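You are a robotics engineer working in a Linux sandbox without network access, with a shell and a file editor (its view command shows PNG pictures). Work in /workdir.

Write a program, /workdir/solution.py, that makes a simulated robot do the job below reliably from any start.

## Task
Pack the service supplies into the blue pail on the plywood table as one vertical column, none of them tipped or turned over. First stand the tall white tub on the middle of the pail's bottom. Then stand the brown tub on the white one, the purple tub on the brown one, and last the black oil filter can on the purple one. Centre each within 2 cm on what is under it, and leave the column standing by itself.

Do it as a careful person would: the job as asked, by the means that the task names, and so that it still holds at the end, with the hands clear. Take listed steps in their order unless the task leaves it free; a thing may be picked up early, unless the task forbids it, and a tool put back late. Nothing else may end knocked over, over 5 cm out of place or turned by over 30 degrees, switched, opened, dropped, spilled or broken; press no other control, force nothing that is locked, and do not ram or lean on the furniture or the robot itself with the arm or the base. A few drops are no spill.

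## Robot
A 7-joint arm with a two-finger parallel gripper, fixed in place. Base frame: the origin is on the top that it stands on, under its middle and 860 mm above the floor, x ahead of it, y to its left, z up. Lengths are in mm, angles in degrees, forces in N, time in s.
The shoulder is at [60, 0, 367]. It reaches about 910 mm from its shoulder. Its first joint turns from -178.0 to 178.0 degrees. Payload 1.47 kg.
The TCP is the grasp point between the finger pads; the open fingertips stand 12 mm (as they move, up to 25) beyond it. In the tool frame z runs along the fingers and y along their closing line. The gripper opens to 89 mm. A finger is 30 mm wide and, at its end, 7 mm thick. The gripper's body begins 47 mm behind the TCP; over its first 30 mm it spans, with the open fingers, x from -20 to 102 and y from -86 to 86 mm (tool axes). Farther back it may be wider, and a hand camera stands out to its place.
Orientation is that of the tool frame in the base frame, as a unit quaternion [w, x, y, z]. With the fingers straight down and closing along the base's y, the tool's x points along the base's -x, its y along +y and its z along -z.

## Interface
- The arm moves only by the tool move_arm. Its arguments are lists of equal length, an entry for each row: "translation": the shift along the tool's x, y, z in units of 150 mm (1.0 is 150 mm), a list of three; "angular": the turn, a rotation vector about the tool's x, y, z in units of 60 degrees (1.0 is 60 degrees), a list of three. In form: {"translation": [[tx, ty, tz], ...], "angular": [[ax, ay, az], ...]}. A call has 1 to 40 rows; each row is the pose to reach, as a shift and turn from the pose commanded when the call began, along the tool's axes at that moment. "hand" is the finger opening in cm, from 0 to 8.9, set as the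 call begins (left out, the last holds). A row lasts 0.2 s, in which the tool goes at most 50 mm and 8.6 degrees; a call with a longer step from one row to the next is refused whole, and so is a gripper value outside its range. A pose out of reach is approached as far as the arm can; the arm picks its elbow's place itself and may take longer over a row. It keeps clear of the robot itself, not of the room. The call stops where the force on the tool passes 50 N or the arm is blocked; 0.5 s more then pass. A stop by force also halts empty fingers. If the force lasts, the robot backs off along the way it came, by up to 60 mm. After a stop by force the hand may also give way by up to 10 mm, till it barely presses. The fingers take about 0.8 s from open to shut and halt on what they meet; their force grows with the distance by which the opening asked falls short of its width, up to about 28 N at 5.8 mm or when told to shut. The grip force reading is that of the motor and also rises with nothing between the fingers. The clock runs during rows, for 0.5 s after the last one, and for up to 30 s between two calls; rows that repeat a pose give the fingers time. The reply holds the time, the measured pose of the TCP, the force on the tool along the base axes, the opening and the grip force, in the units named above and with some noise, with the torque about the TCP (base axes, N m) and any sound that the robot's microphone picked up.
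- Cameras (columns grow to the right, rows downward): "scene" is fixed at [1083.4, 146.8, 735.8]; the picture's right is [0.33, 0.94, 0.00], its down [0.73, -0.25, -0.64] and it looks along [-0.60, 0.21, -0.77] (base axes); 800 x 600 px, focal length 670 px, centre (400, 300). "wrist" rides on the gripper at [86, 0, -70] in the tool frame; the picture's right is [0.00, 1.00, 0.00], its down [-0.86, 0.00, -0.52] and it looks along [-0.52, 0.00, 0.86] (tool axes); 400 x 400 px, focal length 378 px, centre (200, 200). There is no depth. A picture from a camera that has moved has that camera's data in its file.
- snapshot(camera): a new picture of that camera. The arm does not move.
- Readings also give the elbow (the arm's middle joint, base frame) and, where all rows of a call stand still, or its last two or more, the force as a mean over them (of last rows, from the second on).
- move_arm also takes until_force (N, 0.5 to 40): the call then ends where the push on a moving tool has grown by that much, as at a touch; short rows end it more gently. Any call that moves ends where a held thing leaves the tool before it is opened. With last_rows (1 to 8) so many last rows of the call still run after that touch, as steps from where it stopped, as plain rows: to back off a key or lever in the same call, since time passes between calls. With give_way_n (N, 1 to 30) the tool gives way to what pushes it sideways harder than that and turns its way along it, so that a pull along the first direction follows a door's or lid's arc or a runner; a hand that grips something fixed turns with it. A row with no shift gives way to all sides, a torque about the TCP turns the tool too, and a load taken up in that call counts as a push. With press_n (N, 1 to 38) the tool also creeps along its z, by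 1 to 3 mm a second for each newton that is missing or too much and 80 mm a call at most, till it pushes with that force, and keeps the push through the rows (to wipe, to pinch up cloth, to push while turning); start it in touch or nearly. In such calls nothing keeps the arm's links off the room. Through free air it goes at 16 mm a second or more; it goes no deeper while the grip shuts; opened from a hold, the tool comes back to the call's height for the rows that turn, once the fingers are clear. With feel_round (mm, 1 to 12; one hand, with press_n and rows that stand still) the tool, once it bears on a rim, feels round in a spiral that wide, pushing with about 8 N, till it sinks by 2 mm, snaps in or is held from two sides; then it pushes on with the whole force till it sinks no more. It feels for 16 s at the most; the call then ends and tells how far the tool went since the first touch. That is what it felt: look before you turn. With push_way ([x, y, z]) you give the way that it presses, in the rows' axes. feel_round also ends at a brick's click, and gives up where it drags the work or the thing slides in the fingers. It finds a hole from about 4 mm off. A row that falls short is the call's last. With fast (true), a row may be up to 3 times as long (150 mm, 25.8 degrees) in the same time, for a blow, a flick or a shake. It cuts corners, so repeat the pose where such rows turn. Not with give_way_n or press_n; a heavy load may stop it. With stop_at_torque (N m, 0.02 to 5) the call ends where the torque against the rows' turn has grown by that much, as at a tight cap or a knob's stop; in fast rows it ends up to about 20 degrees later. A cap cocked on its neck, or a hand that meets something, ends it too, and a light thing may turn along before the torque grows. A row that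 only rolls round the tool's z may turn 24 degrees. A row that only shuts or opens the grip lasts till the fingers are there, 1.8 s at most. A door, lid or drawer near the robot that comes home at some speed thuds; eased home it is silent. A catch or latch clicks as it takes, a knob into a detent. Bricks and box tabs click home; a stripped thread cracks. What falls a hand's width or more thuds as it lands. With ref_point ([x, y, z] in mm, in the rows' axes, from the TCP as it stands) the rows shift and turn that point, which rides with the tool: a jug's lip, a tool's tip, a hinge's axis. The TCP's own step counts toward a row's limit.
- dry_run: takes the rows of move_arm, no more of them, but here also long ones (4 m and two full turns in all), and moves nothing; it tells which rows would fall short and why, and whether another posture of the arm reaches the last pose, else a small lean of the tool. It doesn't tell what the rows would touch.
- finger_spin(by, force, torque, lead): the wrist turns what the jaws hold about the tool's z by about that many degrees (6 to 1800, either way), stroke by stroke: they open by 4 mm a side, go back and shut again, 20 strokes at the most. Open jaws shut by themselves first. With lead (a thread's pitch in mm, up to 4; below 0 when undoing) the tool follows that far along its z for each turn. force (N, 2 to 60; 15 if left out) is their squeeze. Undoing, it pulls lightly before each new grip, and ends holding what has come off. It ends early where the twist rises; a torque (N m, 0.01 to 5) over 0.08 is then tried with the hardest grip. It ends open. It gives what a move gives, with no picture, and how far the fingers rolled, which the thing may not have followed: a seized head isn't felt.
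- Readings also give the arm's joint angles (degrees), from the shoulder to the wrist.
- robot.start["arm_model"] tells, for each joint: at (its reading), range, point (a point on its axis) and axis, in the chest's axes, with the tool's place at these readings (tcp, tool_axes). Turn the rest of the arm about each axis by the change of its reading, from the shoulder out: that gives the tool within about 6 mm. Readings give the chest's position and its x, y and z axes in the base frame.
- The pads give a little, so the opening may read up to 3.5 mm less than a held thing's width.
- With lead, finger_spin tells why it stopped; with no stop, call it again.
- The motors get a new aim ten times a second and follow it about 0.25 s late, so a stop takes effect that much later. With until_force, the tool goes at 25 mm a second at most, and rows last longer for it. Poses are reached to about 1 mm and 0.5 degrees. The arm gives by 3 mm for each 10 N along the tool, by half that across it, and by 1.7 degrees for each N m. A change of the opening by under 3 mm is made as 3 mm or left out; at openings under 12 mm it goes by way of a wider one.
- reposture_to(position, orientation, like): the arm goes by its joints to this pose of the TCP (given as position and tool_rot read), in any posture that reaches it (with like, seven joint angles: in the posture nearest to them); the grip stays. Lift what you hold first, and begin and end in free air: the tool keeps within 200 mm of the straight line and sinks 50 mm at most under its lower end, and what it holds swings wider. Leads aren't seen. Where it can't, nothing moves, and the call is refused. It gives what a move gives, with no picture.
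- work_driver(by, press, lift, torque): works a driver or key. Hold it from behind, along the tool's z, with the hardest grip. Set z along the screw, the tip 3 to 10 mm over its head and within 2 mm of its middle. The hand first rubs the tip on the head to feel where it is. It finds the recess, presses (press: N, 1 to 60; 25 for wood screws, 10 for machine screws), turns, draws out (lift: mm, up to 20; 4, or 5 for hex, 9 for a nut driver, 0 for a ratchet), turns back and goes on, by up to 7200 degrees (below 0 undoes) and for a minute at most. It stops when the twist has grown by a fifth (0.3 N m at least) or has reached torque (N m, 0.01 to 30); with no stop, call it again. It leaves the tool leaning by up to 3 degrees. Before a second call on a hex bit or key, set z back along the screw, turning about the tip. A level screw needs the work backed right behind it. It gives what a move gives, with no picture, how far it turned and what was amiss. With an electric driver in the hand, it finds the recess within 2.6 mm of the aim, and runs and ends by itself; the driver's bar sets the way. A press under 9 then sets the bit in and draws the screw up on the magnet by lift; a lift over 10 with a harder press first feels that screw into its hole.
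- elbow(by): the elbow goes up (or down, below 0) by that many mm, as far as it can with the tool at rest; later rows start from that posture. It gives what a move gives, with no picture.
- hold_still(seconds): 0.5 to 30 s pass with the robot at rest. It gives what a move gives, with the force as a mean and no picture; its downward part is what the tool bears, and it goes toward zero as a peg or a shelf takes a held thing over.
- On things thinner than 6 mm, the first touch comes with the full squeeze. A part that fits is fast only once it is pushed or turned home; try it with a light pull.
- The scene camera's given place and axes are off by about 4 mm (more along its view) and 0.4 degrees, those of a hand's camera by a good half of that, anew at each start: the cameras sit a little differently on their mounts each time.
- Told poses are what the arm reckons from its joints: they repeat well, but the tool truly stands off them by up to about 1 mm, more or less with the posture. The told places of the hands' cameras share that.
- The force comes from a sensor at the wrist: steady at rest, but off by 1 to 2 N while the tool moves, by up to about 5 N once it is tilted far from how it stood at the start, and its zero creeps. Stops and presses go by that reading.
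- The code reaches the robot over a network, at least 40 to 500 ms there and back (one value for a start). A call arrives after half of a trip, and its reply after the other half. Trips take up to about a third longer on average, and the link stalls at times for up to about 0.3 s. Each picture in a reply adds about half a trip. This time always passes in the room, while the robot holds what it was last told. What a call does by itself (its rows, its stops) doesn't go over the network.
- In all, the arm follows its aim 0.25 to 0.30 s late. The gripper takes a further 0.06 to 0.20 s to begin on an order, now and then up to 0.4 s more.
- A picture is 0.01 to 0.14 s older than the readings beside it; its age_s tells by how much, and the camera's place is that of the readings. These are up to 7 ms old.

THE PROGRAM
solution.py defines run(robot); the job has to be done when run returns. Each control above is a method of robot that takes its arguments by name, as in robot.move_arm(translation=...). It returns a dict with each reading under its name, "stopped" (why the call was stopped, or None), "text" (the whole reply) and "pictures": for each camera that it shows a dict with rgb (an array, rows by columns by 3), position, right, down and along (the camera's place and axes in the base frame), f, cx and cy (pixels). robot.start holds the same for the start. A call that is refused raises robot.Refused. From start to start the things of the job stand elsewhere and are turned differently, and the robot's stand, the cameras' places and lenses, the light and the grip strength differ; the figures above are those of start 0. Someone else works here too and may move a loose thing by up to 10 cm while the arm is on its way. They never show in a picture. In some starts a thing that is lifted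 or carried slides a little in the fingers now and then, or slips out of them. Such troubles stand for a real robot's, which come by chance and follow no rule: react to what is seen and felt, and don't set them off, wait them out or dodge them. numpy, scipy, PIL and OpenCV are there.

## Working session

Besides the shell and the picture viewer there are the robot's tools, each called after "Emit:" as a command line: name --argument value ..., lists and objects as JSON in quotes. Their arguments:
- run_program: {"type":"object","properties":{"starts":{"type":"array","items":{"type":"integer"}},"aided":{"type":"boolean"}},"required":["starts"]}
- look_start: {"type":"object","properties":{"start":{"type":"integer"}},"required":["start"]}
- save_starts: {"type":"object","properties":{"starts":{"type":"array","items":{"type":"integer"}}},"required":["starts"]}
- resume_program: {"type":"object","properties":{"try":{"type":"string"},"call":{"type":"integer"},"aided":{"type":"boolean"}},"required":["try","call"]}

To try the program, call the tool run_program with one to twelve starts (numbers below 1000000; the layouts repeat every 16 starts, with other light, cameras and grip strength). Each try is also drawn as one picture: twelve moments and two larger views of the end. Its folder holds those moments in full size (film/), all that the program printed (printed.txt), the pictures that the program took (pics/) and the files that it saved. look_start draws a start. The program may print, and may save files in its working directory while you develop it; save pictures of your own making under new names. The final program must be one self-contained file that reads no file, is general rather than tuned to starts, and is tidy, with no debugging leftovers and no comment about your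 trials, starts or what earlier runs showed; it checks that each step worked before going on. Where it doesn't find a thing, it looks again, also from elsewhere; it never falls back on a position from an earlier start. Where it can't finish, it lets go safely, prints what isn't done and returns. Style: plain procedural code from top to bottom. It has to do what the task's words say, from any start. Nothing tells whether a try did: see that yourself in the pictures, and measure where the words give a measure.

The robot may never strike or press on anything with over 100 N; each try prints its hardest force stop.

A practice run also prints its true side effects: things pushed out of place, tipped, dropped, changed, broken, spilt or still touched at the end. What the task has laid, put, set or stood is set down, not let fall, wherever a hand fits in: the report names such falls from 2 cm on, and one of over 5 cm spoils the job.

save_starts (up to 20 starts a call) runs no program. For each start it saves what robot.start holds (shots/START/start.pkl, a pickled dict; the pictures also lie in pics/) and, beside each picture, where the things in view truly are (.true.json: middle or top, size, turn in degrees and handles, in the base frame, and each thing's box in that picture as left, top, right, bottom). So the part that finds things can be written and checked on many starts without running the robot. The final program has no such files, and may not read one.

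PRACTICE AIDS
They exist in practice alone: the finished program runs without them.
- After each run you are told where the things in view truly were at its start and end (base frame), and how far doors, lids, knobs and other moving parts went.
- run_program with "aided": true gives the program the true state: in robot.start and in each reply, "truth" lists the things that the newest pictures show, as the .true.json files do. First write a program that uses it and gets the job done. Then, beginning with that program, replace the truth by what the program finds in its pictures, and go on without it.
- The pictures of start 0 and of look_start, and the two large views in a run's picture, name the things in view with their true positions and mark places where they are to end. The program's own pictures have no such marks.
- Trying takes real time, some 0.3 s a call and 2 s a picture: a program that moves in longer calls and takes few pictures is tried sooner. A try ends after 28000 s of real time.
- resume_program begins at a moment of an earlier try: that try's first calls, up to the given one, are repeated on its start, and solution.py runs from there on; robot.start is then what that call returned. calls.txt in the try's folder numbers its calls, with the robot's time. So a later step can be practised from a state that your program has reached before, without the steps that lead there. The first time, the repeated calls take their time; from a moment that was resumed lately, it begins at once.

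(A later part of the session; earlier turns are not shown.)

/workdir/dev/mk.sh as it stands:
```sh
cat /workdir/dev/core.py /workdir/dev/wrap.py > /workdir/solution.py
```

Emit:
run_program --starts '[0,1,2,15,5,11]' --aided true

```text
start 0: the program ran to its end; ended at 228 s after 113 calls; force stops 0; side effects: none; picture: runs/008_start0/film.png
truly, at the start (base frame, mm): tire talc tub middle [653.0, 362.0, 7.0], turned -141.0 degrees; blue pail top [797.0, 281.0, -56.0], turned -135.0 degrees; copper paste tub middle [636.0, 490.0, -23.0], turned -52.0 degrees; metal polish tub middle [520.0, 588.0, -28.0], turned -41.0 degrees; oil filter middle [509.0, 380.0, -24.0], turned 139.0 degrees; pail bail middle [770.0, 224.0, 15.0], turned to -0.0 degrees (shut 0.0, open 236.0); oily shop rag middle [760.0, 151.0, -46.0], its own corners [[737.0, 223.0, -28.0], [681.0, 180.0, -56.0], [733.0, 90.0, -55.0], [834.0, 125.0, -58.0]], 39% lying open; small pail middle [797.0, 281.0, 3.0], turned -135.0 degrees
truly, at the end (base frame, mm): tire talc tub middle [798.0, 281.0, 10.0], turned -146.0 degrees; copper paste tub middle [799.0, 282.0, 113.0], turned -72.0 degrees; metal polish tub middle [799.0, 281.0, 181.0], turned -72.0 degrees; oil filter middle [799.0, 282.0, 248.0], turned 120.0 degrees; pail bail middle [770.0, 224.0, 15.0], turned to -0.0 degrees (shut 0.0, open 236.0)
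truly, parts that move: pail bail turns from 0 (shut) to 236 (open) degrees: -0 at the start, -0 to -0 on the way, -0 at the end; degreaser spray bottle trigger turns from 0 (shut) to 24 (open) degrees: -0 at the start, -0 to -0 on the way, -0 at the end
pail
The column stands in the pail.
fails: ['116.5 STACK False'] slid ['0', '-1', '0', '0', '-0']

start 1: the program ran to its end; ended at 332 s after 180 calls; force stops 0; side effects: none; picture: runs/008_start1/film.png
truly, at the start (base frame, mm): tire talc tub middle [581.0, 334.0, 7.0], turned -89.0 degrees; blue pail top [797.0, 281.0, -56.0], turned -135.0 degrees; copper paste tub middle [674.0, 420.0, -23.0], turned -39.0 degrees; metal polish tub middle [535.0, 559.0, -28.0], turned 100.0 degrees; oil filter middle [426.0, 454.0, -24.0], turned -41.0 degrees
truly, at the end (base frame, mm): tire talc tub middle [798.0, 282.0, 10.0], turned -100.0 degrees; copper paste tub middle [798.0, 283.0, 113.0], turned -31.0 degrees; metal polish tub middle [798.0, 283.0, 181.0], turned 70.0 degrees; oil filter middle [798.0, 283.0, 248.0], turned -72.0 degrees; pail bail middle [770.0, 224.0, 15.0], turned to -0.0 degrees (shut 0.0, open 236.0)
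truly, parts that move: pail bail turns from 0 (shut) to 236 (open) degrees: -0 at the start, -0 to -0 on the way, -0 at the end; degreaser spray bottle trigger turns from 0 (shut) to 24 (open) degrees: -0 at the start, -0 to -0 on the way, -0 at the end
off
The column stands in the pail.
fails: [] slid ['0', '1', '0', '1', '0', '-0', '-1', '0']

start 2: the program ran to its end; ended at 208 s after 114 calls; force stops 0; side effects: none; picture: runs/008_start2/film.png
truly, at the start (base frame, mm): tire talc tub middle [622.0, 331.0, 7.0], turned -144.0 degrees; blue pail top [797.0, 281.0, -56.0], turned -135.0 degrees; copper paste tub middle [650.0, 453.0, -23.0], turned 131.0 degrees; metal polish tub middle [414.0, 486.0, -28.0], turned 76.0 degrees; oil filter middle [537.0, 429.0, -24.0], turned -56.0 degrees
truly, at the end (base frame, mm): tire talc tub middle [796.0, 281.0, 10.0], turned -153.0 degrees; copper paste tub middle [795.0, 282.0, 113.0], turned 121.0 degrees; metal polish tub middle [793.0, 282.0, 181.0], turned 40.0 degrees; oil filter middle [792.0, 282.0, 248.0], turned -83.0 degrees; pail bail middle [770.0, 224.0, 15.0], turned to -0.0 degrees (shut 0.0, open 236.0)
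truly, parts that move: pail bail turns from 0 (shut) to 236 (open) degrees: -0 at the start, -0 to -0 on the way, -0 at the end; degreaser spray bottle trigger turns from 0 (shut) to 24 (open) degrees: -0 at the start, -0 to -0 on the way, -0 at the end
blind
The column stands in the pail.
fails: [] slid ['1', '37', '0', '2']

start 15: the program ran to its end; ended at 223 s after 118 calls; force stops 0; side effects: none; picture: runs/008_start15/film.png
truly, at the start (base frame, mm): tire talc tub middle [714.0, -200.0, 7.0], turned -55.0 degrees; blue pail top [762.0, -365.0, -56.0], turned 180.0 degrees; copper paste tub middle [834.0, -222.0, -23.0], turned -85.0 degrees; metal polish tub middle [800.0, -63.0, -28.0], turned 102.0 degrees; oil filter middle [689.0, -52.0, -24.0], turned -164.0 degrees
truly, at the end (base frame, mm): tire talc tub middle [762.0, -364.0, 10.0], turned -70.0 degrees; copper paste tub middle [761.0, -366.0, 113.0], turned -72.0 degrees; metal polish tub middle [760.0, -366.0, 181.0], turned 77.0 degrees; oil filter middle [759.0, -367.0, 248.0], turned 170.0 degrees; pail bail middle [702.0, -386.0, 15.0], turned to -0.0 degrees (shut 0.0, open 236.0)
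truly, parts that move: pail bail turns from 0 (shut) to 236 (open) degrees: -0 at the start, -0 to -0 on the way, -0 at the end
blind
The column stands in the pail.
fails: ['114.6 STACK False', '177.1 STACK False'] slid ['1', '-1', '4', '-1']

start 5: the program ran to its end; ended at 374 s after 174 calls; force stops 0; side effects: none; picture: runs/008_start5/film.png
truly, at the start (base frame, mm): tire talc tub middle [645.0, 334.0, 7.0], turned 39.0 degrees; blue pail top [832.0, 316.0, -56.0], turned -135.0 degrees; copper paste tub middle [704.0, 484.0, -23.0], turned -150.0 degrees; metal polish tub middle [567.0, 593.0, -28.0], turned -62.0 degrees; oil filter middle [559.0, 432.0, -24.0], turned 11.0 degrees
truly, at the end (base frame, mm): tire talc tub middle [834.0, 318.0, 10.0], turned 33.0 degrees; copper paste tub middle [834.0, 320.0, 113.0], turned -170.0 degrees; metal polish tub middle [833.0, 321.0, 181.0], turned -89.0 degrees; oil filter middle [830.0, 321.0, 248.0], turned -7.0 degrees; pail bail middle [805.0, 259.0, 15.0], turned to -0.0 degrees (shut 0.0, open 236.0)
truly, parts that move: pail bail turns from 0 (shut) to 236 (open) degrees: -0 at the start, -0 to -0 on the way, -0 at the end; degreaser spray bottle trigger turns from 0 (shut) to 24 (open) degrees: -0 at the start, -0 to -0 on the way, -0 at the end
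off
The column stands in the pail.
fails: [] slid ['1', '1', '0', '1', '0', '0', '0', '0']

start 11: the program ran to its end; ended at 157 s after 76 calls; force stops 0; side effects: none; picture: runs/008_start11/film.png
truly, at the start (base frame, mm): tire talc tub middle [142.0, 640.0, 7.0], turned -163.0 degrees; blue pail top [365.0, 762.0, -56.0], turned -90.0 degrees; copper paste tub middle [176.0, 787.0, -23.0], turned -30.0 degrees; metal polish tub middle [-12.0, 788.0, -28.0], turned -23.0 degrees; oil filter middle [-2.0, 648.0, -24.0], turned -87.0 degrees; pail bail middle [386.0, 702.0, 15.0], turned to -0.0 degrees (shut 0.0, open 236.0)
truly, at the end (base frame, mm): tire talc tub middle [365.0, 761.0, 11.0], turned -178.0 degrees; copper paste tub middle [363.0, 760.0, 113.0], turned -28.0 degrees; metal polish tub middle [-12.0, 788.0, -28.0], turned -23.0 degrees; oil filter middle [-2.0, 648.0, -24.0], turned -87.0 degrees; degreaser spray bottle trigger middle [9.0, 1015.0, 178.0], turned to -0.0 degrees (shut 0.0, open 24.0); masking tape roll middle [-26.0, 909.0, -37.0], turned -90.0 degrees; degreaser spray bottle middle [-7.0, 1049.0, 83.0], turned -65.0 degrees; air nozzle middle [-76.0, 1072.0, -41.0], turned -90.0 degrees; tire lever middle [257.0, 925.0, -52.0], turned -10.0 degrees; tire lever middle [267.0, 973.0, -52.0], turned -20.0 degrees; small pail middle [365.0, 762.0, 3.0], turned -90.0 degrees
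truly, parts that move: pail bail turns from 0 (shut) to 236 (open) degrees: -0 at the start, -0 to -0 on the way, -0 at the end; degreaser spray bottle trigger turns from 0 (shut) to 24 (open) degrees: -0 at the start, -0 to -0 on the way, -0 at the end
abort
Not stacked: purple tub, oil filter can (test).
fails: [] slid ['-0', '0', '1']
```

```bash
cd /workdir; sh dev/mk.sh
```

```text
(no output)
```

Emit:
run_program --starts '[100,101,102,103,104,105,106,107,108,109,110,111]'

```text
start 100: the program ran to its end; ended at 179 s after 88 calls; force stops 0; side effects: none; picture: runs/009_start100/film.png
truly, at the start (base frame, mm): tire talc tub middle [636.0, 361.0, 7.0], turned -37.0 degrees; blue pail top [797.0, 281.0, -56.0], turned -135.0 degrees; copper paste tub middle [726.0, 443.0, -23.0], turned -172.0 degrees; metal polish tub middle [559.0, 536.0, -28.0], turned -28.0 degrees; oil filter middle [445.0, 432.0, -24.0], turned 49.0 degrees
truly, at the end (base frame, mm): tire talc tub middle [797.0, 282.0, 10.0], turned -51.0 degrees; copper paste tub middle [798.0, 282.0, 113.0], turned -163.0 degrees; metal polish tub middle [798.0, 282.0, 181.0], turned -54.0 degrees; oil filter middle [798.0, 282.0, 248.0], turned 22.0 degrees; pail bail middle [770.0, 224.0, 15.0], turned to -0.0 degrees (shut 0.0, open 236.0)
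truly, parts that move: pail bail turns from 0 (shut) to 236 (open) degrees: -0 at the start, -0 to -0 on the way, -0 at the end; degreaser spray bottle trigger turns from 0 (shut) to 24 (open) degrees: -0 at the start, -0 to -0 on the way, -0 at the end
The column stands in the pail.
fails: [] slid ['0', '3', '0', '-0']

start 101: the program ran to its end; ended at 168 s after 88 calls; force stops 0; side effects: none; picture: runs/009_start101/film.png
truly, at the start (base frame, mm): tire talc tub middle [645.0, 334.0, 7.0], turned 39.0 degrees; blue pail top [832.0, 316.0, -56.0], turned -135.0 degrees; copper paste tub middle [704.0, 484.0, -23.0], turned -150.0 degrees; metal polish tub middle [567.0, 593.0, -28.0], turned -62.0 degrees; oil filter middle [559.0, 432.0, -24.0], turned 11.0 degrees
truly, at the end (base frame, mm): tire talc tub middle [833.0, 317.0, 10.0], turned 32.0 degrees; copper paste tub middle [833.0, 317.0, 113.0], turned -165.0 degrees; metal polish tub middle [833.0, 318.0, 181.0], turned -89.0 degrees; oil filter middle [833.0, 317.0, 248.0], turned -7.0 degrees; pail bail middle [805.0, 259.0, 15.0], turned to -0.0 degrees (shut 0.0, open 236.0)
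truly, parts that move: pail bail turns from 0 (shut) to 236 (open) degrees: -0 at the start, -0 to -0 on the way, -0 at the end; degreaser spray bottle trigger turns from 0 (shut) to 24 (open) degrees: -0 at the start, -0 to -0 on the way, -0 at the end
The column stands in the pail.
fails: [] slid ['0', '-0', '-0', '1']

start 102: the program ran to its end; ended at 166 s after 90 calls; force stops 0; side effects: none; picture: runs/009_start102/film.png
truly, at the start (base frame, mm): tire talc tub middle [575.0, 346.0, 7.0], turned -29.0 degrees; blue pail top [797.0, 281.0, -56.0], turned -135.0 degrees; copper paste tub middle [718.0, 436.0, -23.0], turned -41.0 degrees; metal polish tub middle [611.0, 518.0, -28.0], turned -73.0 degrees; oil filter middle [430.0, 530.0, -24.0], turned 82.0 degrees
truly, at the end (base frame, mm): tire talc tub middle [797.0, 282.0, 10.0], turned -43.0 degrees; copper paste tub middle [797.0, 282.0, 113.0], turned -29.0 degrees; metal polish tub middle [797.0, 282.0, 181.0], turned -95.0 degrees; oil filter middle [797.0, 283.0, 248.0], turned 48.0 degrees; pail bail middle [770.0, 224.0, 15.0], turned to -0.0 degrees (shut 0.0, open 236.0)
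truly, parts that move: pail bail turns from 0 (shut) to 236 (open) degrees: -0 at the start, -0 to -0 on the way, -0 at the end
The column stands in the pail.
fails: [] slid ['0', '-0', '0', '-1']

start 103: the program ran to its end; ended at 169 s after 88 calls; force stops 0; side effects: none; picture: runs/009_start103/film.png
truly, at the start (base frame, mm): tire talc tub middle [556.0, 334.0, 7.0], turned 51.0 degrees; copper paste tub middle [608.0, 481.0, -23.0], turned -80.0 degrees; metal polish tub middle [530.0, 588.0, -28.0], turned -60.0 degrees; oil filter middle [423.0, 502.0, -24.0], turned 72.0 degrees
truly, at the end (base frame, mm): tire talc tub middle [797.0, 281.0, 10.0], turned 37.0 degrees; copper paste tub middle [796.0, 280.0, 113.0], turned -101.0 degrees; metal polish tub middle [795.0, 280.0, 181.0], turned -90.0 degrees; oil filter middle [794.0, 279.0, 248.0], turned 39.0 degrees; pail bail middle [770.0, 224.0, 15.0], turned to -0.0 degrees (shut 0.0, open 236.0)
truly, parts that move: pail bail turns from 0 (shut) to 236 (open) degrees: -0 at the start, -0 to -0 on the way, -0 at the end; degreaser spray bottle trigger turns from 0 (shut) to 24 (open) degrees: -0 at the start, -0 to -0 on the way, -0 at the end
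The column stands in the pail.
fails: [] slid ['-1', '1', '1', '0']

start 104: the program ran to its end; ended at 201 s after 91 calls; force stops 0; side effects: none; picture: runs/009_start104/film.png
truly, at the start (base frame, mm): tire talc tub middle [613.0, 316.0, 7.0], turned 74.0 degrees; blue pail top [797.0, 281.0, -56.0], turned -135.0 degrees; copper paste tub middle [686.0, 487.0, -23.0], turned -49.0 degrees; metal polish tub middle [523.0, 605.0, -28.0], turned -143.0 degrees; oil filter middle [411.0, 491.0, -24.0], turned 56.0 degrees; pail bail middle [770.0, 224.0, 15.0], turned to -0.0 degrees (shut 0.0, open 236.0)
truly, at the end (base frame, mm): tire talc tub middle [797.0, 282.0, 10.0], turned 65.0 degrees; copper paste tub middle [797.0, 282.0, 113.0], turned -66.0 degrees; metal polish tub middle [798.0, 282.0, 181.0], turned -175.0 degrees; oil filter middle [798.0, 283.0, 248.0], turned 23.0 degrees; pail bail middle [770.0, 224.0, 15.0], turned to -0.0 degrees (shut 0.0, open 236.0)
truly, parts that move: pail bail turns from 0 (shut) to 236 (open) degrees: -0 at the start, -0 to -0 on the way, -0 at the end
The column stands in the pail.
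fails: [] slid ['0', '1', '1', '0']

start 105: the program ran to its end; ended at 208 s after 102 calls; force stops 0; side effects: none; picture: runs/009_start105/film.png
truly, at the start (base frame, mm): tire talc tub middle [650.0, 354.0, 7.0], turned -179.0 degrees; blue pail top [797.0, 281.0, -56.0], turned -135.0 degrees; copper paste tub middle [518.0, 602.0, -23.0], turned 65.0 degrees; metal polish tub middle [665.0, 491.0, -28.0], turned -134.0 degrees; oil filter middle [567.0, 426.0, -24.0], turned -139.0 degrees
truly, at the end (base frame, mm): tire talc tub middle [797.0, 280.0, 10.0], turned 176.0 degrees; copper paste tub middle [797.0, 279.0, 113.0], turned 33.0 degrees; metal polish tub middle [799.0, 279.0, 181.0], turned -152.0 degrees; oil filter middle [799.0, 278.0, 248.0], turned -154.0 degrees; pail bail middle [770.0, 224.0, 15.0], turned to -0.0 degrees (shut 0.0, open 236.0)
truly, parts that move: pail bail turns from 0 (shut) to 236 (open) degrees: -0 at the start, -0 to -0 on the way, -0 at the end
The column stands in the pail.
fails: ['160.1 STACK False'] slid ['0', '0', '-1', '4']

start 106: the program ran to its end; ended at 186 s after 88 calls; force stops 0; side effects: none; picture: runs/009_start106/film.png
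truly, at the start (base frame, mm): tire talc tub middle [621.0, 369.0, 7.0], turned -45.0 degrees; blue pail top [797.0, 281.0, -56.0], turned -135.0 degrees; copper paste tub middle [689.0, 472.0, -23.0], turned 100.0 degrees; metal polish tub middle [568.0, 552.0, -28.0], turned -156.0 degrees; oil filter middle [520.0, 408.0, -24.0], turned -57.0 degrees
truly, at the end (base frame, mm): tire talc tub middle [797.0, 280.0, 10.0], turned -58.0 degrees; copper paste tub middle [798.0, 280.0, 113.0], turned 96.0 degrees; metal polish tub middle [797.0, 280.0, 181.0], turned 180.0 degrees; oil filter middle [796.0, 280.0, 248.0], turned -78.0 degrees; pail bail middle [770.0, 224.0, 15.0], turned to -0.0 degrees (shut 0.0, open 236.0)
truly, parts that move: pail bail turns from 0 (shut) to 236 (open) degrees: -0 at the start, -0 to -0 on the way, -0 at the end; degreaser spray bottle trigger turns from 0 (shut) to 24 (open) degrees: -0 at the start, -0 to -0 on the way, -0 at the end
The column stands in the pail.
fails: [] slid ['1', '8', '1', '0']

start 107: the program ran to its end; ended at 207 s after 94 calls; force stops 0; side effects: none; picture: runs/009_start107/film.png
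truly, at the start (base frame, mm): tire talc tub middle [142.0, 640.0, 7.0], turned -163.0 degrees; blue pail top [365.0, 762.0, -56.0], turned -90.0 degrees; copper paste tub middle [176.0, 787.0, -23.0], turned -30.0 degrees; metal polish tub middle [-12.0, 788.0, -28.0], turned -23.0 degrees; oil filter middle [-2.0, 648.0, -24.0], turned -87.0 degrees; tire inflator fill button middle [521.0, -15.0, 60.0], slid to -0.0 (shut 0.0, open 5.0); hand truck wheel middle [310.0, -100.0, 50.0], turned -90.0 degrees
truly, at the end (base frame, mm): tire talc tub middle [364.0, 763.0, 10.0], turned 179.0 degrees; copper paste tub middle [363.0, 765.0, 113.0], turned -28.0 degrees; metal polish tub middle [362.0, 765.0, 181.0], turned -50.0 degrees; oil filter middle [361.0, 764.0, 248.0], turned -114.0 degrees; pail bail middle [386.0, 702.0, 15.0], turned to -0.0 degrees (shut 0.0, open 236.0)
truly, parts that move: tire inflator fill button slides from 0 (shut) to 5 (open) mm: -0 at the start, -0 to -0 on the way, -0 at the end; pail bail turns from 0 (shut) to 236 (open) degrees: -0 at the start, -0 to -0 on the way, -0 at the end
The column stands in the pail.
fails: ['24.5 GRIP white tub False'] slid ['1', '0', '-0', '1']

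start 108: the program ran to its end; ended at 230 s after 124 calls; force stops 0; side effects: none; picture: runs/009_start108/film.png
truly, at the start (base frame, mm): tire talc tub middle [487.0, 435.0, 7.0], turned 117.0 degrees; blue pail top [797.0, 281.0, -56.0], turned -135.0 degrees; copper paste tub middle [697.0, 409.0, -23.0], turned -67.0 degrees; metal polish tub middle [505.0, 594.0, -28.0], turned 50.0 degrees; oil filter middle [611.0, 478.0, -24.0], turned -64.0 degrees
truly, at the end (base frame, mm): tire talc tub middle [797.0, 280.0, 10.0], turned 96.0 degrees; copper paste tub middle [797.0, 279.0, 113.0], turned -38.0 degrees; metal polish tub middle [797.0, 277.0, 181.0], turned 23.0 degrees; oil filter middle [797.0, 276.0, 248.0], turned -84.0 degrees; pail bail middle [770.0, 224.0, 15.0], turned to -0.0 degrees (shut 0.0, open 236.0)
truly, parts that move: pail bail turns from 0 (shut) to 236 (open) degrees: -0 at the start, -0 to -0 on the way, -0 at the end; degreaser spray bottle trigger turns from 0 (shut) to 24 (open) degrees: -0 at the start, -0 to -0 on the way, -0 at the end
The column stands in the pail.
fails: ['127.3 STACK False', '142.9 GRIP purple tub False'] slid ['3', '0', '0', '-0']

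start 109: the program ran to its end; ended at 185 s after 94 calls; force stops 0; side effects: none; picture: runs/009_start109/film.png
truly, at the start (base frame, mm): tire talc tub middle [667.0, 369.0, 7.0], turned 116.0 degrees; blue pail top [797.0, 281.0, -56.0], turned -135.0 degrees; copper paste tub middle [477.0, 406.0, -23.0], turned -131.0 degrees; metal polish tub middle [518.0, 599.0, -28.0], turned 82.0 degrees; oil filter middle [544.0, 475.0, -24.0], turned -42.0 degrees
truly, at the end (base frame, mm): tire talc tub middle [796.0, 283.0, 10.0], turned 104.0 degrees; copper paste tub middle [796.0, 283.0, 113.0], turned -154.0 degrees; metal polish tub middle [796.0, 284.0, 181.0], turned 50.0 degrees; oil filter middle [797.0, 284.0, 248.0], turned -65.0 degrees; pail bail middle [770.0, 224.0, 15.0], turned to -0.0 degrees (shut 0.0, open 236.0)
truly, parts that move: pail bail turns from 0 (shut) to 236 (open) degrees: -0 at the start, -0 to -0 on the way, -0 at the end; degreaser spray bottle trigger turns from 0 (shut) to 24 (open) degrees: -0 at the start, -0 to -0 on the way, -0 at the end
The column stands in the pail.
fails: ['21.4 GRIP white tub False'] slid ['0', '1', '0', '0']

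start 110: the program ran to its end; ended at 174 s after 89 calls; force stops 0; side effects: none; picture: runs/009_start110/film.png
truly, at the start (base frame, mm): tire talc tub middle [588.0, 308.0, 7.0], turned 44.0 degrees; blue pail top [797.0, 281.0, -56.0], turned -135.0 degrees; copper paste tub middle [704.0, 406.0, -23.0], turned -14.0 degrees; metal polish tub middle [528.0, 565.0, -28.0], turned -170.0 degrees; oil filter middle [501.0, 402.0, -24.0], turned 61.0 degrees
truly, at the end (base frame, mm): tire talc tub middle [797.0, 280.0, 10.0], turned 34.0 degrees; copper paste tub middle [796.0, 280.0, 113.0], turned 25.0 degrees; metal polish tub middle [794.0, 279.0, 181.0], turned 160.0 degrees; oil filter middle [793.0, 278.0, 248.0], turned 39.0 degrees; pail bail middle [770.0, 224.0, 15.0], turned to -0.0 degrees (shut 0.0, open 236.0)
truly, parts that move: pail bail turns from 0 (shut) to 236 (open) degrees: -0 at the start, -0 to -0 on the way, -0 at the end
The column stands in the pail.
fails: [] slid ['1', '-0', '-0', '1']

start 111: the program ran to its end; ended at 203 s after 88 calls; force stops 0; side effects: none; picture: runs/009_start111/film.png
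truly, at the start (base frame, mm): tire talc tub middle [714.0, -200.0, 7.0], turned -55.0 degrees; blue pail top [762.0, -365.0, -56.0], turned 180.0 degrees; copper paste tub middle [834.0, -222.0, -23.0], turned -85.0 degrees; metal polish tub middle [800.0, -63.0, -28.0], turned 102.0 degrees; oil filter middle [689.0, -52.0, -24.0], turned -164.0 degrees
truly, at the end (base frame, mm): tire talc tub middle [762.0, -365.0, 10.0], turned -66.0 degrees; copper paste tub middle [762.0, -364.0, 113.0], turned -72.0 degrees; metal polish tub middle [761.0, -363.0, 181.0], turned 79.0 degrees; oil filter middle [761.0, -363.0, 248.0], turned 173.0 degrees; pail bail middle [702.0, -386.0, 15.0], turned to -0.0 degrees (shut 0.0, open 236.0)
truly, parts that move: pail bail turns from 0 (shut) to 236 (open) degrees: -0 at the start, -0 to -0 on the way, -0 at the end; degreaser spray bottle trigger turns from 0 (shut) to 24 (open) degrees: -0 at the start, -0 to -0 on the way, -0 at the end
The column stands in the pail.
fails: [] slid ['-0', '-0', '0', '0']
```

```bash
cd /workdir && cat dev/core.py
```

```text
"""Stack three tubs and an oil filter can as one column in the blue pail.

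Lengths are in mm, angles in degrees and forces in N. A thing's "top" is the
middle of its upper face in the base frame.
"""
import cv2
import numpy as np
from scipy.spatial.transform import Rotation

WHITE, BROWN, PURPLE, FILTER = ORDER = ["white tub", "brown tub", "purple tub", "oil filter can"]
PAIL, TAPE = "blue pail", "tape roll"

HEIGHT = {WHITE: 133, BROWN: 73, PURPLE: 63, FILTER: 71, PAIL: 125, TAPE: 46}
RADIUS = {WHITE: 37, BROWN: 37, PURPLE: 37, FILTER: 34, PAIL: 93, TAPE: 48}
PAIL_FLOOR = 4
# What a thing shows to a camera: an outline around rings (radius, depth under
# the top), and its colour between two radii of its top.
RINGS = {WHITE: [(36.5, 0)], BROWN: [(36.5, 0)], PURPLE: [(36.5, 0)],
         FILTER: [(25, 0), (31.5, 10), (33, 68)],
         PAIL: [(98.3, 0), (75, 125)], TAPE: [(47.5, 0), (47.5, 46)]}
COLOURED = {WHITE: (0, 31), BROWN: (0, 31), PURPLE: (0, 31), FILTER: (0, 26),
            PAIL: (74, 92), TAPE: (41, 45)}

UP = np.array([0.0, 0.0, 1.0])
SHOULDER = np.array([60.0, 0.0, 367.0])
OPEN, SHUT = 8.9, 0.0
STEEP, SLANTED = 35, 50  # tool tilts at which the wrist camera looks down, or in from the side
SLIDE = 58  # a thing that is still in the fingers has slid down by less than this
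RANGE = 960  # nothing farther from the shoulder than this belongs to the job
# The open hand as boxes (x, y and z ranges) in the tool frame, mirrored in y.
HAND_BOXES = [((-16, 16), (43, 52), (-26, 14)), ((-10, 10), (52, 59), (-26, 12)),
              ((-14, 14), (45, 64), (-45, -26)), ((-8, 8), (60, 77), (-55, -36)),
              ((-7, 7), (60, 87), (-80, -50)), ((-21, 30), (0, 52), (-80, -47)),
              ((-32, 36), (0, 52), (-150, -80)), ((-55, -32), (0, 15), (-120, -82)),
              ((-38, 38), (0, 38), (-200, -150)), ((-125, 40), (0, 50), (-280, -200))]

ANGLES = np.linspace(0, 2 * np.pi, 64, endpoint=False)
NORMALS = np.column_stack([np.cos(ANGLES), np.sin(ANGLES)])


# ---------------------------------------------------------------- geometry

def gap(a, b):
    """The level distance between two points."""
    return np.hypot(a[0] - b[0], a[1] - b[1])


def at_height(point, z):
    return np.array([point[0], point[1], z], float)


def heading(yaw):
    return np.array([np.cos(np.radians(yaw)), np.sin(np.radians(yaw)), 0.0])


def bearing(point):
    """The yaw of a point as seen from the shoulder."""
    return np.degrees(np.arctan2(point[1] - SHOULDER[1], point[0] - SHOULDER[0]))


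def tool_axes(yaw, tilt):
    """Fingers down and tilted toward yaw, closing level, with the camera on top."""
    cos, sin = np.cos(np.radians(tilt)), np.sin(np.radians(tilt))
    x, z = cos * heading(yaw) + sin * UP, sin * heading(yaw) - cos * UP
    return np.column_stack([x, np.cross(z, x), z])


def spare_reach(position, axes):
    """How much farther the arm could stretch its wrist at this pose."""
    arm = position - 247 * axes[:, 2] - SHOULDER
    along = arm @ axes[:, 2]
    return 646 - np.hypot(along, np.linalg.norm(arm - along * axes[:, 2]) - 76)


def circle(middle, radius):
    return middle + radius * np.column_stack([NORMALS, np.zeros(len(NORMALS))])


def hand_points():
    boxes = []
    for box in HAND_BOXES:
        spacing = 8 if box[2][0] >= -120 else 18
        ticks = [np.linspace(low, high, int((high - low) / spacing) + 2) for low, high in box]
        boxes.append(np.stack(np.meshgrid(*ticks), -1).reshape(-1, 3))
    half = np.vstack(boxes)
    return np.vstack([half, half * (1, -1, 1)])


def clearance(points, tops):
    """The least distance of the points from the things with these tops."""
    walls = []
    for name, top in tops.items():
        walls.append((top, 80 if name == PAIL else -np.inf, RADIUS[name]))
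        if name == PAIL:
            walls.append((top - 10 * UP, 80, RADIUS[name] + 6))  # the bail and its lugs
    least = np.inf
    for top, inner, outer in walls:
        radius = gap(points.T, top)
        beside, above = np.maximum(inner - radius, radius - outer), points[:, 2] - top[2]
        distance = np.where((beside > 0) & (above > 0), np.hypot(beside, above), np.maximum(beside, above))
        least = min(least, distance.min())
    return least


# ---------------------------------------------------------------- pictures

def project(camera, points):
    offset = points - camera["position"]
    scale = camera["f"] / np.maximum(offset @ camera["along"], 1.0)
    return (np.float32(camera["cx"] - 0.5 + scale * (offset @ camera["right"])),
            np.float32(camera["cy"] - 0.5 + scale * (offset @ camera["down"])))


def blank_out(picture, points):
    """Mark the part of the picture behind these points as hidden."""
    pixels = np.column_stack(project(picture, points)).astype(np.int32)
    cv2.fillConvexPoly(picture["clear"], cv2.convexHull(pixels), 0)


def top_view(picture, middle, half, pitch):
    """The picture redrawn on the level plane through middle, and where it is not hidden."""
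    ticks = np.arange(-half, half + pitch / 2, pitch)
    x, y = np.meshgrid(middle[0] + ticks, middle[1] + ticks)
    u, v = project(picture, np.dstack([x, y, np.full_like(x, middle[2])]))
    blur = max(0.7, 0.8 * pitch * picture["f"] / np.linalg.norm(middle - picture["position"]))
    rgb = cv2.GaussianBlur(np.float32(picture["rgb"]), (0, 0), blur)
    return (cv2.remap(rgb, u, v, cv2.INTER_LINEAR, borderMode=cv2.BORDER_REPLICATE),
            np.float32(cv2.remap(picture["clear"], u, v, cv2.INTER_NEAREST)))


def has_colour(name, view, brightness):
    red, green, blue = np.moveaxis(view + 4, -1, 0)
    warm, cool, light = np.log(red / green), np.log(blue / green), green / brightness
    if name == WHITE:
        return (np.abs(warm - 0.07) < 0.24) & (np.abs(cool + 0.06) < 0.24) & (light > 0.4)
    if name == BROWN:
        return (warm > 0.1) & (cool < 0.0) & (warm - cool > 0.35) & (light < 1.1)
    if name == PURPLE:
        return (warm > 0.05) & (cool > 0.15)
    if name == FILTER:
        return (np.abs(warm - 0.1) < 0.26) & (np.abs(cool + 0.04) < 0.26) & (light < 0.8)
    return (warm < -0.25) & (cool > 0.15)


def edge_field(image):
    """Relative colour gradients in double-angle form, their energy, and a layer of ones."""
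    level = cv2.GaussianBlur(image, (0, 0), 6) + 12
    gx, gy = (np.atleast_3d(cv2.Sobel(image, -1, *order, scale=1 / 8) / level) for order in ((1, 0), (0, 1)))
    layers = [(gx * gx - gy * gy).sum(-1), 2 * (gx * gy).sum(-1), (gx * gx + gy * gy).sum(-1)]
    return np.dstack(layers + [np.ones_like(layers[0])])


def edge_match(field, u, v, normal_angles):
    """How well edges run along each row of points: as a share (up to 1), and by contrast."""
    a, b, energy, seen = np.moveaxis(cv2.remap(field, u, v, cv2.INTER_LINEAR), -1, 0)
    across = a * np.cos(2 * normal_angles) + b * np.sin(2 * normal_angles)
    energy = energy + 0.022 ** 2
    count = np.maximum(seen.sum(-1) + 4, 0.75 * len(normal_angles))
    return (across / energy).sum(-1) / count, (across / energy ** 0.75).sum(-1) / count


def outlines(name, tops, eye, level):
    """Where the outlines of things with these tops appear on the plane at level."""
    rings = []
    for radius, depth in RINGS[name]:
        scale = (eye[2] - level) / (eye[2] - tops[:, 2] + depth)
        rings.append(eye[:2] + scale[:, None, None] * (tops[:, None, :2] - eye[:2] + radius * NORMALS))
    rings = np.array(rings)
    outermost = (rings * NORMALS).sum(-1).argmax(0)
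    return np.take_along_axis(rings, outermost[None, ..., None], 0)[0]


def fit(picture, name, near, span, pitch=1.0, free_height=False):
    """The likeliest top of the thing within span of near, and how well it matches."""
    eye = picture["position"]
    half = pitch * np.ceil((span + RADIUS[name] + 40) / pitch)
    view, clear = top_view(picture, near, half, pitch)
    coloured = np.float32(has_colour(name, view, np.percentile(picture["rgb"][..., 1], 70) + 4))
    blue = name in (PAIL, TAPE)
    field = edge_field(cv2.GaussianBlur(100 * coloured + 50, (0, 0), 1.2) if blue else view) * clear[..., None]

    def match(tops):
        pixels = np.float32((outlines(name, tops, eye, near[2]) - near[:2] + half) / pitch)
        return edge_match(field, pixels[..., 0], pixels[..., 1], ANGLES)

    inner, outer = COLOURED[name]
    radius = pitch * np.hypot(*(np.indices([2 * int(outer / pitch) + 1] * 2) - int(outer / pitch)))
    patch = np.float32((radius >= inner) & (radius <= outer))
    seen, colour = (cv2.filter2D(layer, -1, patch / patch.sum(), borderType=cv2.BORDER_CONSTANT)
                    for layer in (clear, clear * coloured))
    rows, columns = np.nonzero((seen > 0.25) & (colour > 0.75 * seen))
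    tops = near + np.column_stack([columns * pitch - half, rows * pitch - half, 0 * rows])
    tops = tops[(gap(tops.T, near) <= span) & (gap(tops.T, SHOULDER) < RANGE) & ((rows + columns) % 2 == 0)]
    if not len(tops):
        return near, 0.0
    scores = [match(part)[0] for part in np.array_split(tops, len(tops) // 8000 + 1)]
    top = tops[np.concatenate(scores).argmax()]
    sight = (top - eye) / RADIUS[name] / 2 * free_height
    nudges = (np.indices([5, 5, 5]).reshape(3, -1).T - 2) @ np.array([(1, 0, 0), (0, 1, 0), sight])
    for size in (0.8, 0.5, 0.25, 0.12):
        tops = top + size * pitch * nudges
        top = tops[match(tops)[1].argmax()]
    return top, match(top[None])[0][0]


def find(picture, name, near, span, least=0.62):
    """The top of the thing, level with near and within span of it, or None."""
    top, score = fit(picture, name, near, span, pitch=1.0 if span < 200 else 1.5)
    return top if score >= least else None


def find_pail(picture, heights, pitch):
    """The middle of the pail's rim, its height told by its size, or None."""
    fits = [fit(picture, PAIL, at_height(SHOULDER, z), RANGE, pitch, free_height=True) for z in heights]
    top, score = max(fits, key=lambda pair: pair[1])
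    return top if score >= 0.55 else None


def take_picture(job, camera):
    """A new picture; that of the wrist camera with its true place and the fingers marked hidden."""
    picture = dict(job["robot"].snapshot(camera=camera)["pictures"][camera])
    picture["clear"] = np.zeros(picture["rgb"].shape[:2], np.uint8)
    picture["clear"][3:-3, 3:-3] = 1
    if camera == "wrist":
        position, axes = pose(job)
        pad = job["reply"]["gripper_width"] / 2
        finger = np.array([(x, y, z) for x in (-18, 18) for y in (pad - 1.5, pad + 40)
                           for z in (-40, min(50.6 - 0.8 * pad, 26))])
        for side in (1, -1):
            blank_out(picture, position + finger * (1, side, 1) @ axes.T)
        picture["position"] = picture["position"] + axes @ job["lens shift"]
    return picture


def calibrate_lens(job, picture):
    """Correct the wrist camera's place by where the edges of the open fingers show."""
    position, axes = pose(job)
    pad = job["reply"]["gripper_width"] / 2
    edges = [((13.6, pad, 9.6), (-8.4, pad, 9.6)), ((-13.4, pad, 4.6), (-13.4, pad, -6.4))]
    lines = np.array([np.linspace(*edge, 20) * (1, side, 1) for edge in edges for side in (1, -1)])
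    lines = position + lines @ axes.T
    u, v = project(picture, lines)
    normal_angles = np.repeat(np.arctan2(u[:, 0] - u[:, -1], v[:, -1] - v[:, 0]), 20)
    field = edge_field(cv2.GaussianBlur(np.float32(picture["rgb"]), (0, 0), 1.5))
    shift = np.zeros(3)
    for size, count in ((0.7, 12), (0.15, 5)):
        shifts = shift + size * (np.indices([2 * count + 1] * 3).reshape(3, -1).T - count)
        points = lines.reshape(-1, 3) - (shifts @ axes.T)[:, None]
        share, contrast = edge_match(field, *project(picture, points), normal_angles)
        shift = shifts[contrast.argmax()]
    if share[contrast.argmax()] > 0.65:
        job["lens shift"] = job["lens shift"] + shift


# ---------------------------------------------------------------- motion

def pose(job):
    w, x, y, z = job["reply"]["tool_rot"]
    return np.array(job["reply"]["position"], float), Rotation.from_quat([x, y, z, w]).as_matrix()


def move(job, position, axes, step=40, until_force=None):
    """Go straight to a pose, easing in and out, step mm a row at most. Tells if it got there."""
    start, start_axes = pose(job)
    shift = start_axes.T @ (position - start)
    turn = Rotation.from_matrix(start_axes.T @ axes).as_rotvec(degrees=True)
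    rows = int(np.clip(np.ceil(1.6 * max(np.linalg.norm(shift) / step, np.linalg.norm(turn) / 7)), 2, 40))
    done = (1 - np.cos(np.pi * np.arange(1, rows + 1) / rows))[:, None] / 2
    guard = {"until_force": until_force} if until_force else {}
    job["reply"] = job["robot"].move_arm(translation=(done * shift / 150).tolist(),
                                         angular=(done * turn / 60).tolist(), **guard)
    stopped = job["reply"]["stopped"] or ""
    if not guard and ("force" in stopped or "block" in stopped):
        raise RuntimeError("the arm met something on its way")
    return not stopped and np.linalg.norm(pose(job)[0] - position) < 5


def set_fingers(job, opening):
    job["reply"] = job["robot"].move_arm(translation=[[0, 0, 0]] * 3, angular=[[0, 0, 0]] * 3, hand=opening)


def rise(job, height, step=40):
    position, axes = pose(job)
    return position[2] > height - 3 or move(job, at_height(position, height), axes, step)


def free_height(job):
    """The height of the TCP at which the empty hand passes over everything."""
    return max([top[2] for top in job["tops"].values()], default=0.0) + 60


def travel(job, position, axes):
    """Take the empty hand up, across and down to a pose."""
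    height = free_height(job)
    rise(job, height)
    arrived = move(job, at_height(position, max(position[2], height)), axes)
    return arrived and (position[2] > height - 3 or move(job, position, axes))


def face(job, yaw):
    """Bring the arm into a plain posture, elbow up, high over the table and turned to yaw."""
    orientation = np.roll(Rotation.from_matrix(tool_axes(yaw, 31)).as_quat(), 1).tolist()
    for reach, height in ((500, 340), (420, 420), (560, 440)):
        position = at_height(SHOULDER, height) + reach * heading(yaw)
        try:
            job["reply"] = job["robot"].reposture_to(position=position.tolist(), orientation=orientation,
                                                     like=[float(yaw), 0, 0, 110, 0, 40, 0])
            return
        except job["robot"].Refused:
            continue
    rise(job, 340)


def look_at(job, point, distance, least_tilt=STEEP):
    """A wrist picture of the point from that far, with the tool tilted more if the reach needs it."""
    for tilt in range(least_tilt, 71, 5):
        axes = tool_axes(bearing(point), tilt)
        position = point - axes @ (job["lens"] + distance * job["gaze"])
        position[2] = max(position[2], free_height(job))
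        if spare_reach(position, axes) > 15:
            break
    travel(job, position, axes)
    return take_picture(job, "wrist")


# ---------------------------------------------------------------- finding things

def places_around(point):
    """Places to search in the arm's range, nearest to the point first."""
    return [at_height(SHOULDER, point[2]) + reach * heading(bearing(point) + turn)
            for turn in (0, 20, -20, 40, -40) for reach in (760, 560)]


def locate_pail(job):
    """Turn the arm to the work, calibrate its camera and measure the pail and the table's height."""
    scene = take_picture(job, "scene")
    heights = np.arange(-100, 251, 35)
    guess = find_pail(scene, heights, 3.0)
    if guess is None:
        guess = scene["position"] - scene["along"] * scene["position"][2] / scene["along"][2]
    face(job, bearing(guess))
    set_fingers(job, OPEN)
    calibrate_lens(job, take_picture(job, "wrist"))
    for place in [guess] + places_around(guess):
        top = find_pail(look_at(job, place, 400), np.arange(-100, 251, 20), 3.0)
        if top is None:
            continue
        picture = look_at(job, top, 300)
        top = find_pail(picture, top[2] + np.arange(-24, 25, 8), 1.5)
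        calibrate_lens(job, picture)
        if top is not None:
            job["tops"][PAIL], job["table"] = top, top[2] - HEIGHT[PAIL]
            return
    raise RuntimeError("the blue pail was not found")


def survey(job, picture, aim, span):
    """Note the things outside the column that the picture shows. Returns their names."""
    seen = []
    for name in [TAPE, PAIL] + ORDER[len(job["column"]):]:
        top = find(picture, name, job["tops"][name], 30) if name in job["tops"] else None
        if top is None:
            top = find(picture, name, at_height(aim, job["table"] + HEIGHT[name]), span)
        if top is not None:
            job["tops"][name] = top
            seen.append(name)
            if name == TAPE:
                blank_out(picture, circle(top, 42))  # its core looks like a lid
    return seen


def places_to_look(job, name):
    """Where the thing was last, where the scene camera sees it, then all around the pail."""
    if name in job["tops"]:
        yield job["tops"][name]
    pail = at_height(job["tops"][PAIL], job["table"] + HEIGHT[name])
    scene = take_picture(job, "scene")
    for _ in range(2):
        guess = find(scene, name, pail, 600)
        if guess is not None:
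            yield guess
            blank_out(scene, circle(guess, 45))
    yield from places_around(pail)


def locate(job, name):
    """Find the thing and its neighbours in a wrist picture taken right above it."""
    for place in places_to_look(job, name):
        for tilt in (STEEP, STEEP, SLANTED):
            picture = look_at(job, at_height(place, job["table"]), 480, tilt)
            if name in survey(job, picture, place, 300):
                if gap(job["tops"][name], place) < 30:
                    return job["tops"][name]
                place = job["tops"][name]
    raise RuntimeError(f"the {name} was not found standing upright")


# ---------------------------------------------------------------- the job

def column_height(job, count):
    """The height of the column's top with count things in it."""
    return job["table"] + PAIL_FLOOR + sum(HEIGHT[name] for name in ORDER[:count])


def support(job):
    return job["column"][-1] if job["column"] else PAIL


def others(job, name):
    return {other: top for other, top in job["tops"].items() if other != name}


def plan_grasp(job, name):
    """A deep grasp that reaches the thing and its goal and keeps the hand clear of the rest.

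    Returns the tool's yaw and tilt, and the depth of the TCP under the thing's top.
    """
    hand, obstacles, top = hand_points(), others(job, name), job["tops"][name]
    goal = at_height(job["tops"][support(job)], column_height(job, len(job["column"]) + 1))
    plans = []
    for tilt in range(20, 61, 5):
        cos, sin = np.cos(np.radians(tilt)), np.sin(np.radians(tilt))
        deepest = min((41 - RINGS[name][0][0] * sin) / cos, 32)  # keeps the top off the gripper's body
        goal_axes = tool_axes(bearing(goal), tilt)
        for depth in (deepest, deepest - 5, deepest - 10):
            lifts = (0, SLIDE + HEIGHT[PAIL] * (name == WHITE))
            goal_reach = min(spare_reach(goal + (lift - depth) * UP, goal_axes) for lift in lifts)
            goal_room = clearance(goal - depth * UP + hand @ goal_axes.T, obstacles)
            for turn in range(-80, 81, 5):
                axes = tool_axes(bearing(top) + turn, tilt)
                reach = min(goal_reach, spare_reach(top - depth * UP, axes))
                if reach > 0:
                    room = min(goal_room, clearance(top - depth * UP + hand @ axes.T, obstacles))
                    blocked = sum(np.linalg.norm(axes - tried) < 0.3 for tried in job["blocked"])
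                    cost = (20 * np.exp(-room / 5) + 25 * np.exp(-reach / 4) + 20 * blocked
                            - 0.35 * depth + 0.02 * abs(turn) + 0.05 * abs(tilt - 32))
                    plans.append((cost, bearing(top) + turn, tilt, depth))
    if not plans:
        raise RuntimeError(f"the {name} or its goal is out of reach")
    return min(plans)[1:]


def holds(job):
    """Whether the fingers stand as far apart as the thing that they took is wide."""
    return abs(job["reply"]["gripper_width"] - (2 * RADIUS[job["held"]["name"]] - 2)) < 8


def grip(job, name):
    """Shut the fingers on the thing's sides, looking again on the way down. Tells if they hold it."""
    top = locate(job, name)
    yaw, tilt, depth = plan_grasp(job, name)
    axes, above = tool_axes(yaw, tilt), top + 40 * UP
    hover = at_height(top, max(above[2], job["table"] + HEIGHT[WHITE] + 60))
    if travel(job, hover, axes) and move(job, above, axes, until_force=6):
        seen = find(take_picture(job, "wrist"), name, top, 120, least=0.45)
        if seen is not None:
            job["tops"][name], grasp = seen, seen - depth * UP
            if gap(seen, top) > 8:
                return False  # it has been moved, so the grasp needs a new plan
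            if move(job, seen + 35 * UP, axes, until_force=6) and move(job, grasp, axes, until_force=5):
                job["held"] = {"name": name, "position": grasp, "axes": axes, "tilt": tilt, "depth": depth}
                set_fingers(job, SHUT)
                return holds(job)
    job["blocked"].append(axes)
    return False


def carry_height(job):
    """The height of the TCP at which the held thing passes over everything, even if it slides."""
    name = job["held"]["name"]
    return max(top[2] for top in others(job, name).values()) + SLIDE + HEIGHT[name] - job["held"]["depth"]


def set_down(job, position, axes):
    """Lower the held thing till it goes no farther. Tells if that was at about this position of the TCP."""
    move(job, position + 12 * UP, axes, until_force=4)
    for _ in range(5):
        if not holds(job):
            return False
        height = pose(job)[0][2]
        if move(job, position - 12 * UP, axes, step=3, until_force=3.5):
            return False  # nothing bears it
        if height - pose(job)[0][2] < 1.5:
            return holds(job) and height < position[2] + SLIDE
    return False


def stack(job):
    """Stand the held thing on the middle of its support. Tells if it stands there."""
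    name, depth, under = job["held"]["name"], job["held"]["depth"], support(job)
    if not (rise(job, carry_height(job), step=25) and holds(job)):
        return False
    for _ in range(3):
        # Stop short, where the camera sees the support past the held thing.
        top = job["tops"][under]
        axes = tool_axes(bearing(top), job["held"]["tilt"])
        over, outward = at_height(top, carry_height(job)), heading(bearing(top))
        lens, sight = axes @ job["lens"], axes @ Rotation.from_euler("y", 23, degrees=True).apply(job["gaze"])
        short = (lens + sight * (top[2] - over[2] - lens[2]) / sight[2]) @ outward - RADIUS[under]
        if not (move(job, over - short * outward, axes, step=25) and holds(job)):
            return False
        picture = take_picture(job, "wrist")
        blank_out(picture, circle(pose(job)[0] + depth * UP, RADIUS[name] + 3))
        seen = find(picture, under, top, 130, least=0.45)
        if seen is None:
            return False
        job["tops"][under] = seen
        if gap(seen, top) < 15:
            goal = at_height(seen, column_height(job, len(job["column"]) + 1) - depth)
            return move(job, at_height(goal, over[2]), axes, step=20) and set_down(job, goal, axes)
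    return False


def release(job):
    """Open the fingers and draw the hand straight up off the thing."""
    set_fingers(job, OPEN)
    job["held"] = None
    rise(job, max(free_height(job), pose(job)[0][2] + 60), step=25)


def put_back(job):
    """Stand whatever is still in the fingers where it was taken, and let go."""
    held = job["held"]
    set_fingers(job, SHUT)
    if job["reply"]["gripper_width"] > 30:
        if gap(pose(job)[0], held["position"]) > 10:
            rise(job, carry_height(job), step=20)
            move(job, at_height(held["position"], carry_height(job)), held["axes"], step=25)
        set_down(job, held["position"], held["axes"])
    release(job)


def inspect_column(job, just_set):
    """See which thing tops the column. A new one counts if it was set down there and is centred."""
    count = len(job["column"]) + 1
    for distance, tilt in ((260, STEEP), (380, STEEP), (300, SLANTED)):
        picture = look_at(job, at_height(job["tops"][support(job)], column_height(job, count)), distance, tilt)
        pail = find(picture, PAIL, job["tops"][PAIL], 130, least=0.5)
        if pail is not None:
            job["tops"][PAIL] = pail
        for level in range(count, 0, -1):
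            name = ORDER[level - 1]
            top = find(picture, name, at_height(job["tops"][PAIL], column_height(job, level)), 60)
            if top is not None:
                job["tops"][name], job["column"] = top, ORDER[:level - 1]
                if level < count or (just_set and gap(top, job["tops"][support(job)]) < 10):
                    job["column"].append(name)
                return
    job["column"] = []


def build_column(job):
    locate_pail(job)
    for _ in range(25):
        name = ORDER[len(job["column"])]
        if grip(job, name) and stack(job):
            job["tops"][name] = at_height(pose(job)[0], column_height(job, len(job["column"]) + 1))
            job["blocked"] = []
            release(job)
            inspect_column(job, just_set=True)
        elif job["held"]:
            near_pail = gap(pose(job)[0], job["tops"][PAIL]) < 250
            put_back(job)
            if near_pail:
                inspect_column(job, just_set=False)
        if job["column"] == ORDER:
            return
    raise RuntimeError("too many attempts failed")


def run(robot):
    job = {"robot": robot, "reply": robot.start, "lens shift": np.zeros(3),
           "tops": {}, "column": [], "held": None, "blocked": []}
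    position, axes = pose(job)
    wrist = robot.start["pictures"]["wrist"]
    job["lens"], job["gaze"] = axes.T @ (wrist["position"] - position), axes.T @ wrist["along"]
    try:
        build_column(job)
        print("The column stands in the pail.")
    except (RuntimeError, robot.Refused) as trouble:
        print(f"Not stacked: {', '.join(ORDER[len(job['column']):])} ({trouble}).")
        try:
            if job["held"]:
                put_back(job)
            rise(job, free_height(job))
        except (RuntimeError, robot.Refused) as trouble:
            print(f"The hand could not be drawn clear ({trouble}).")
```

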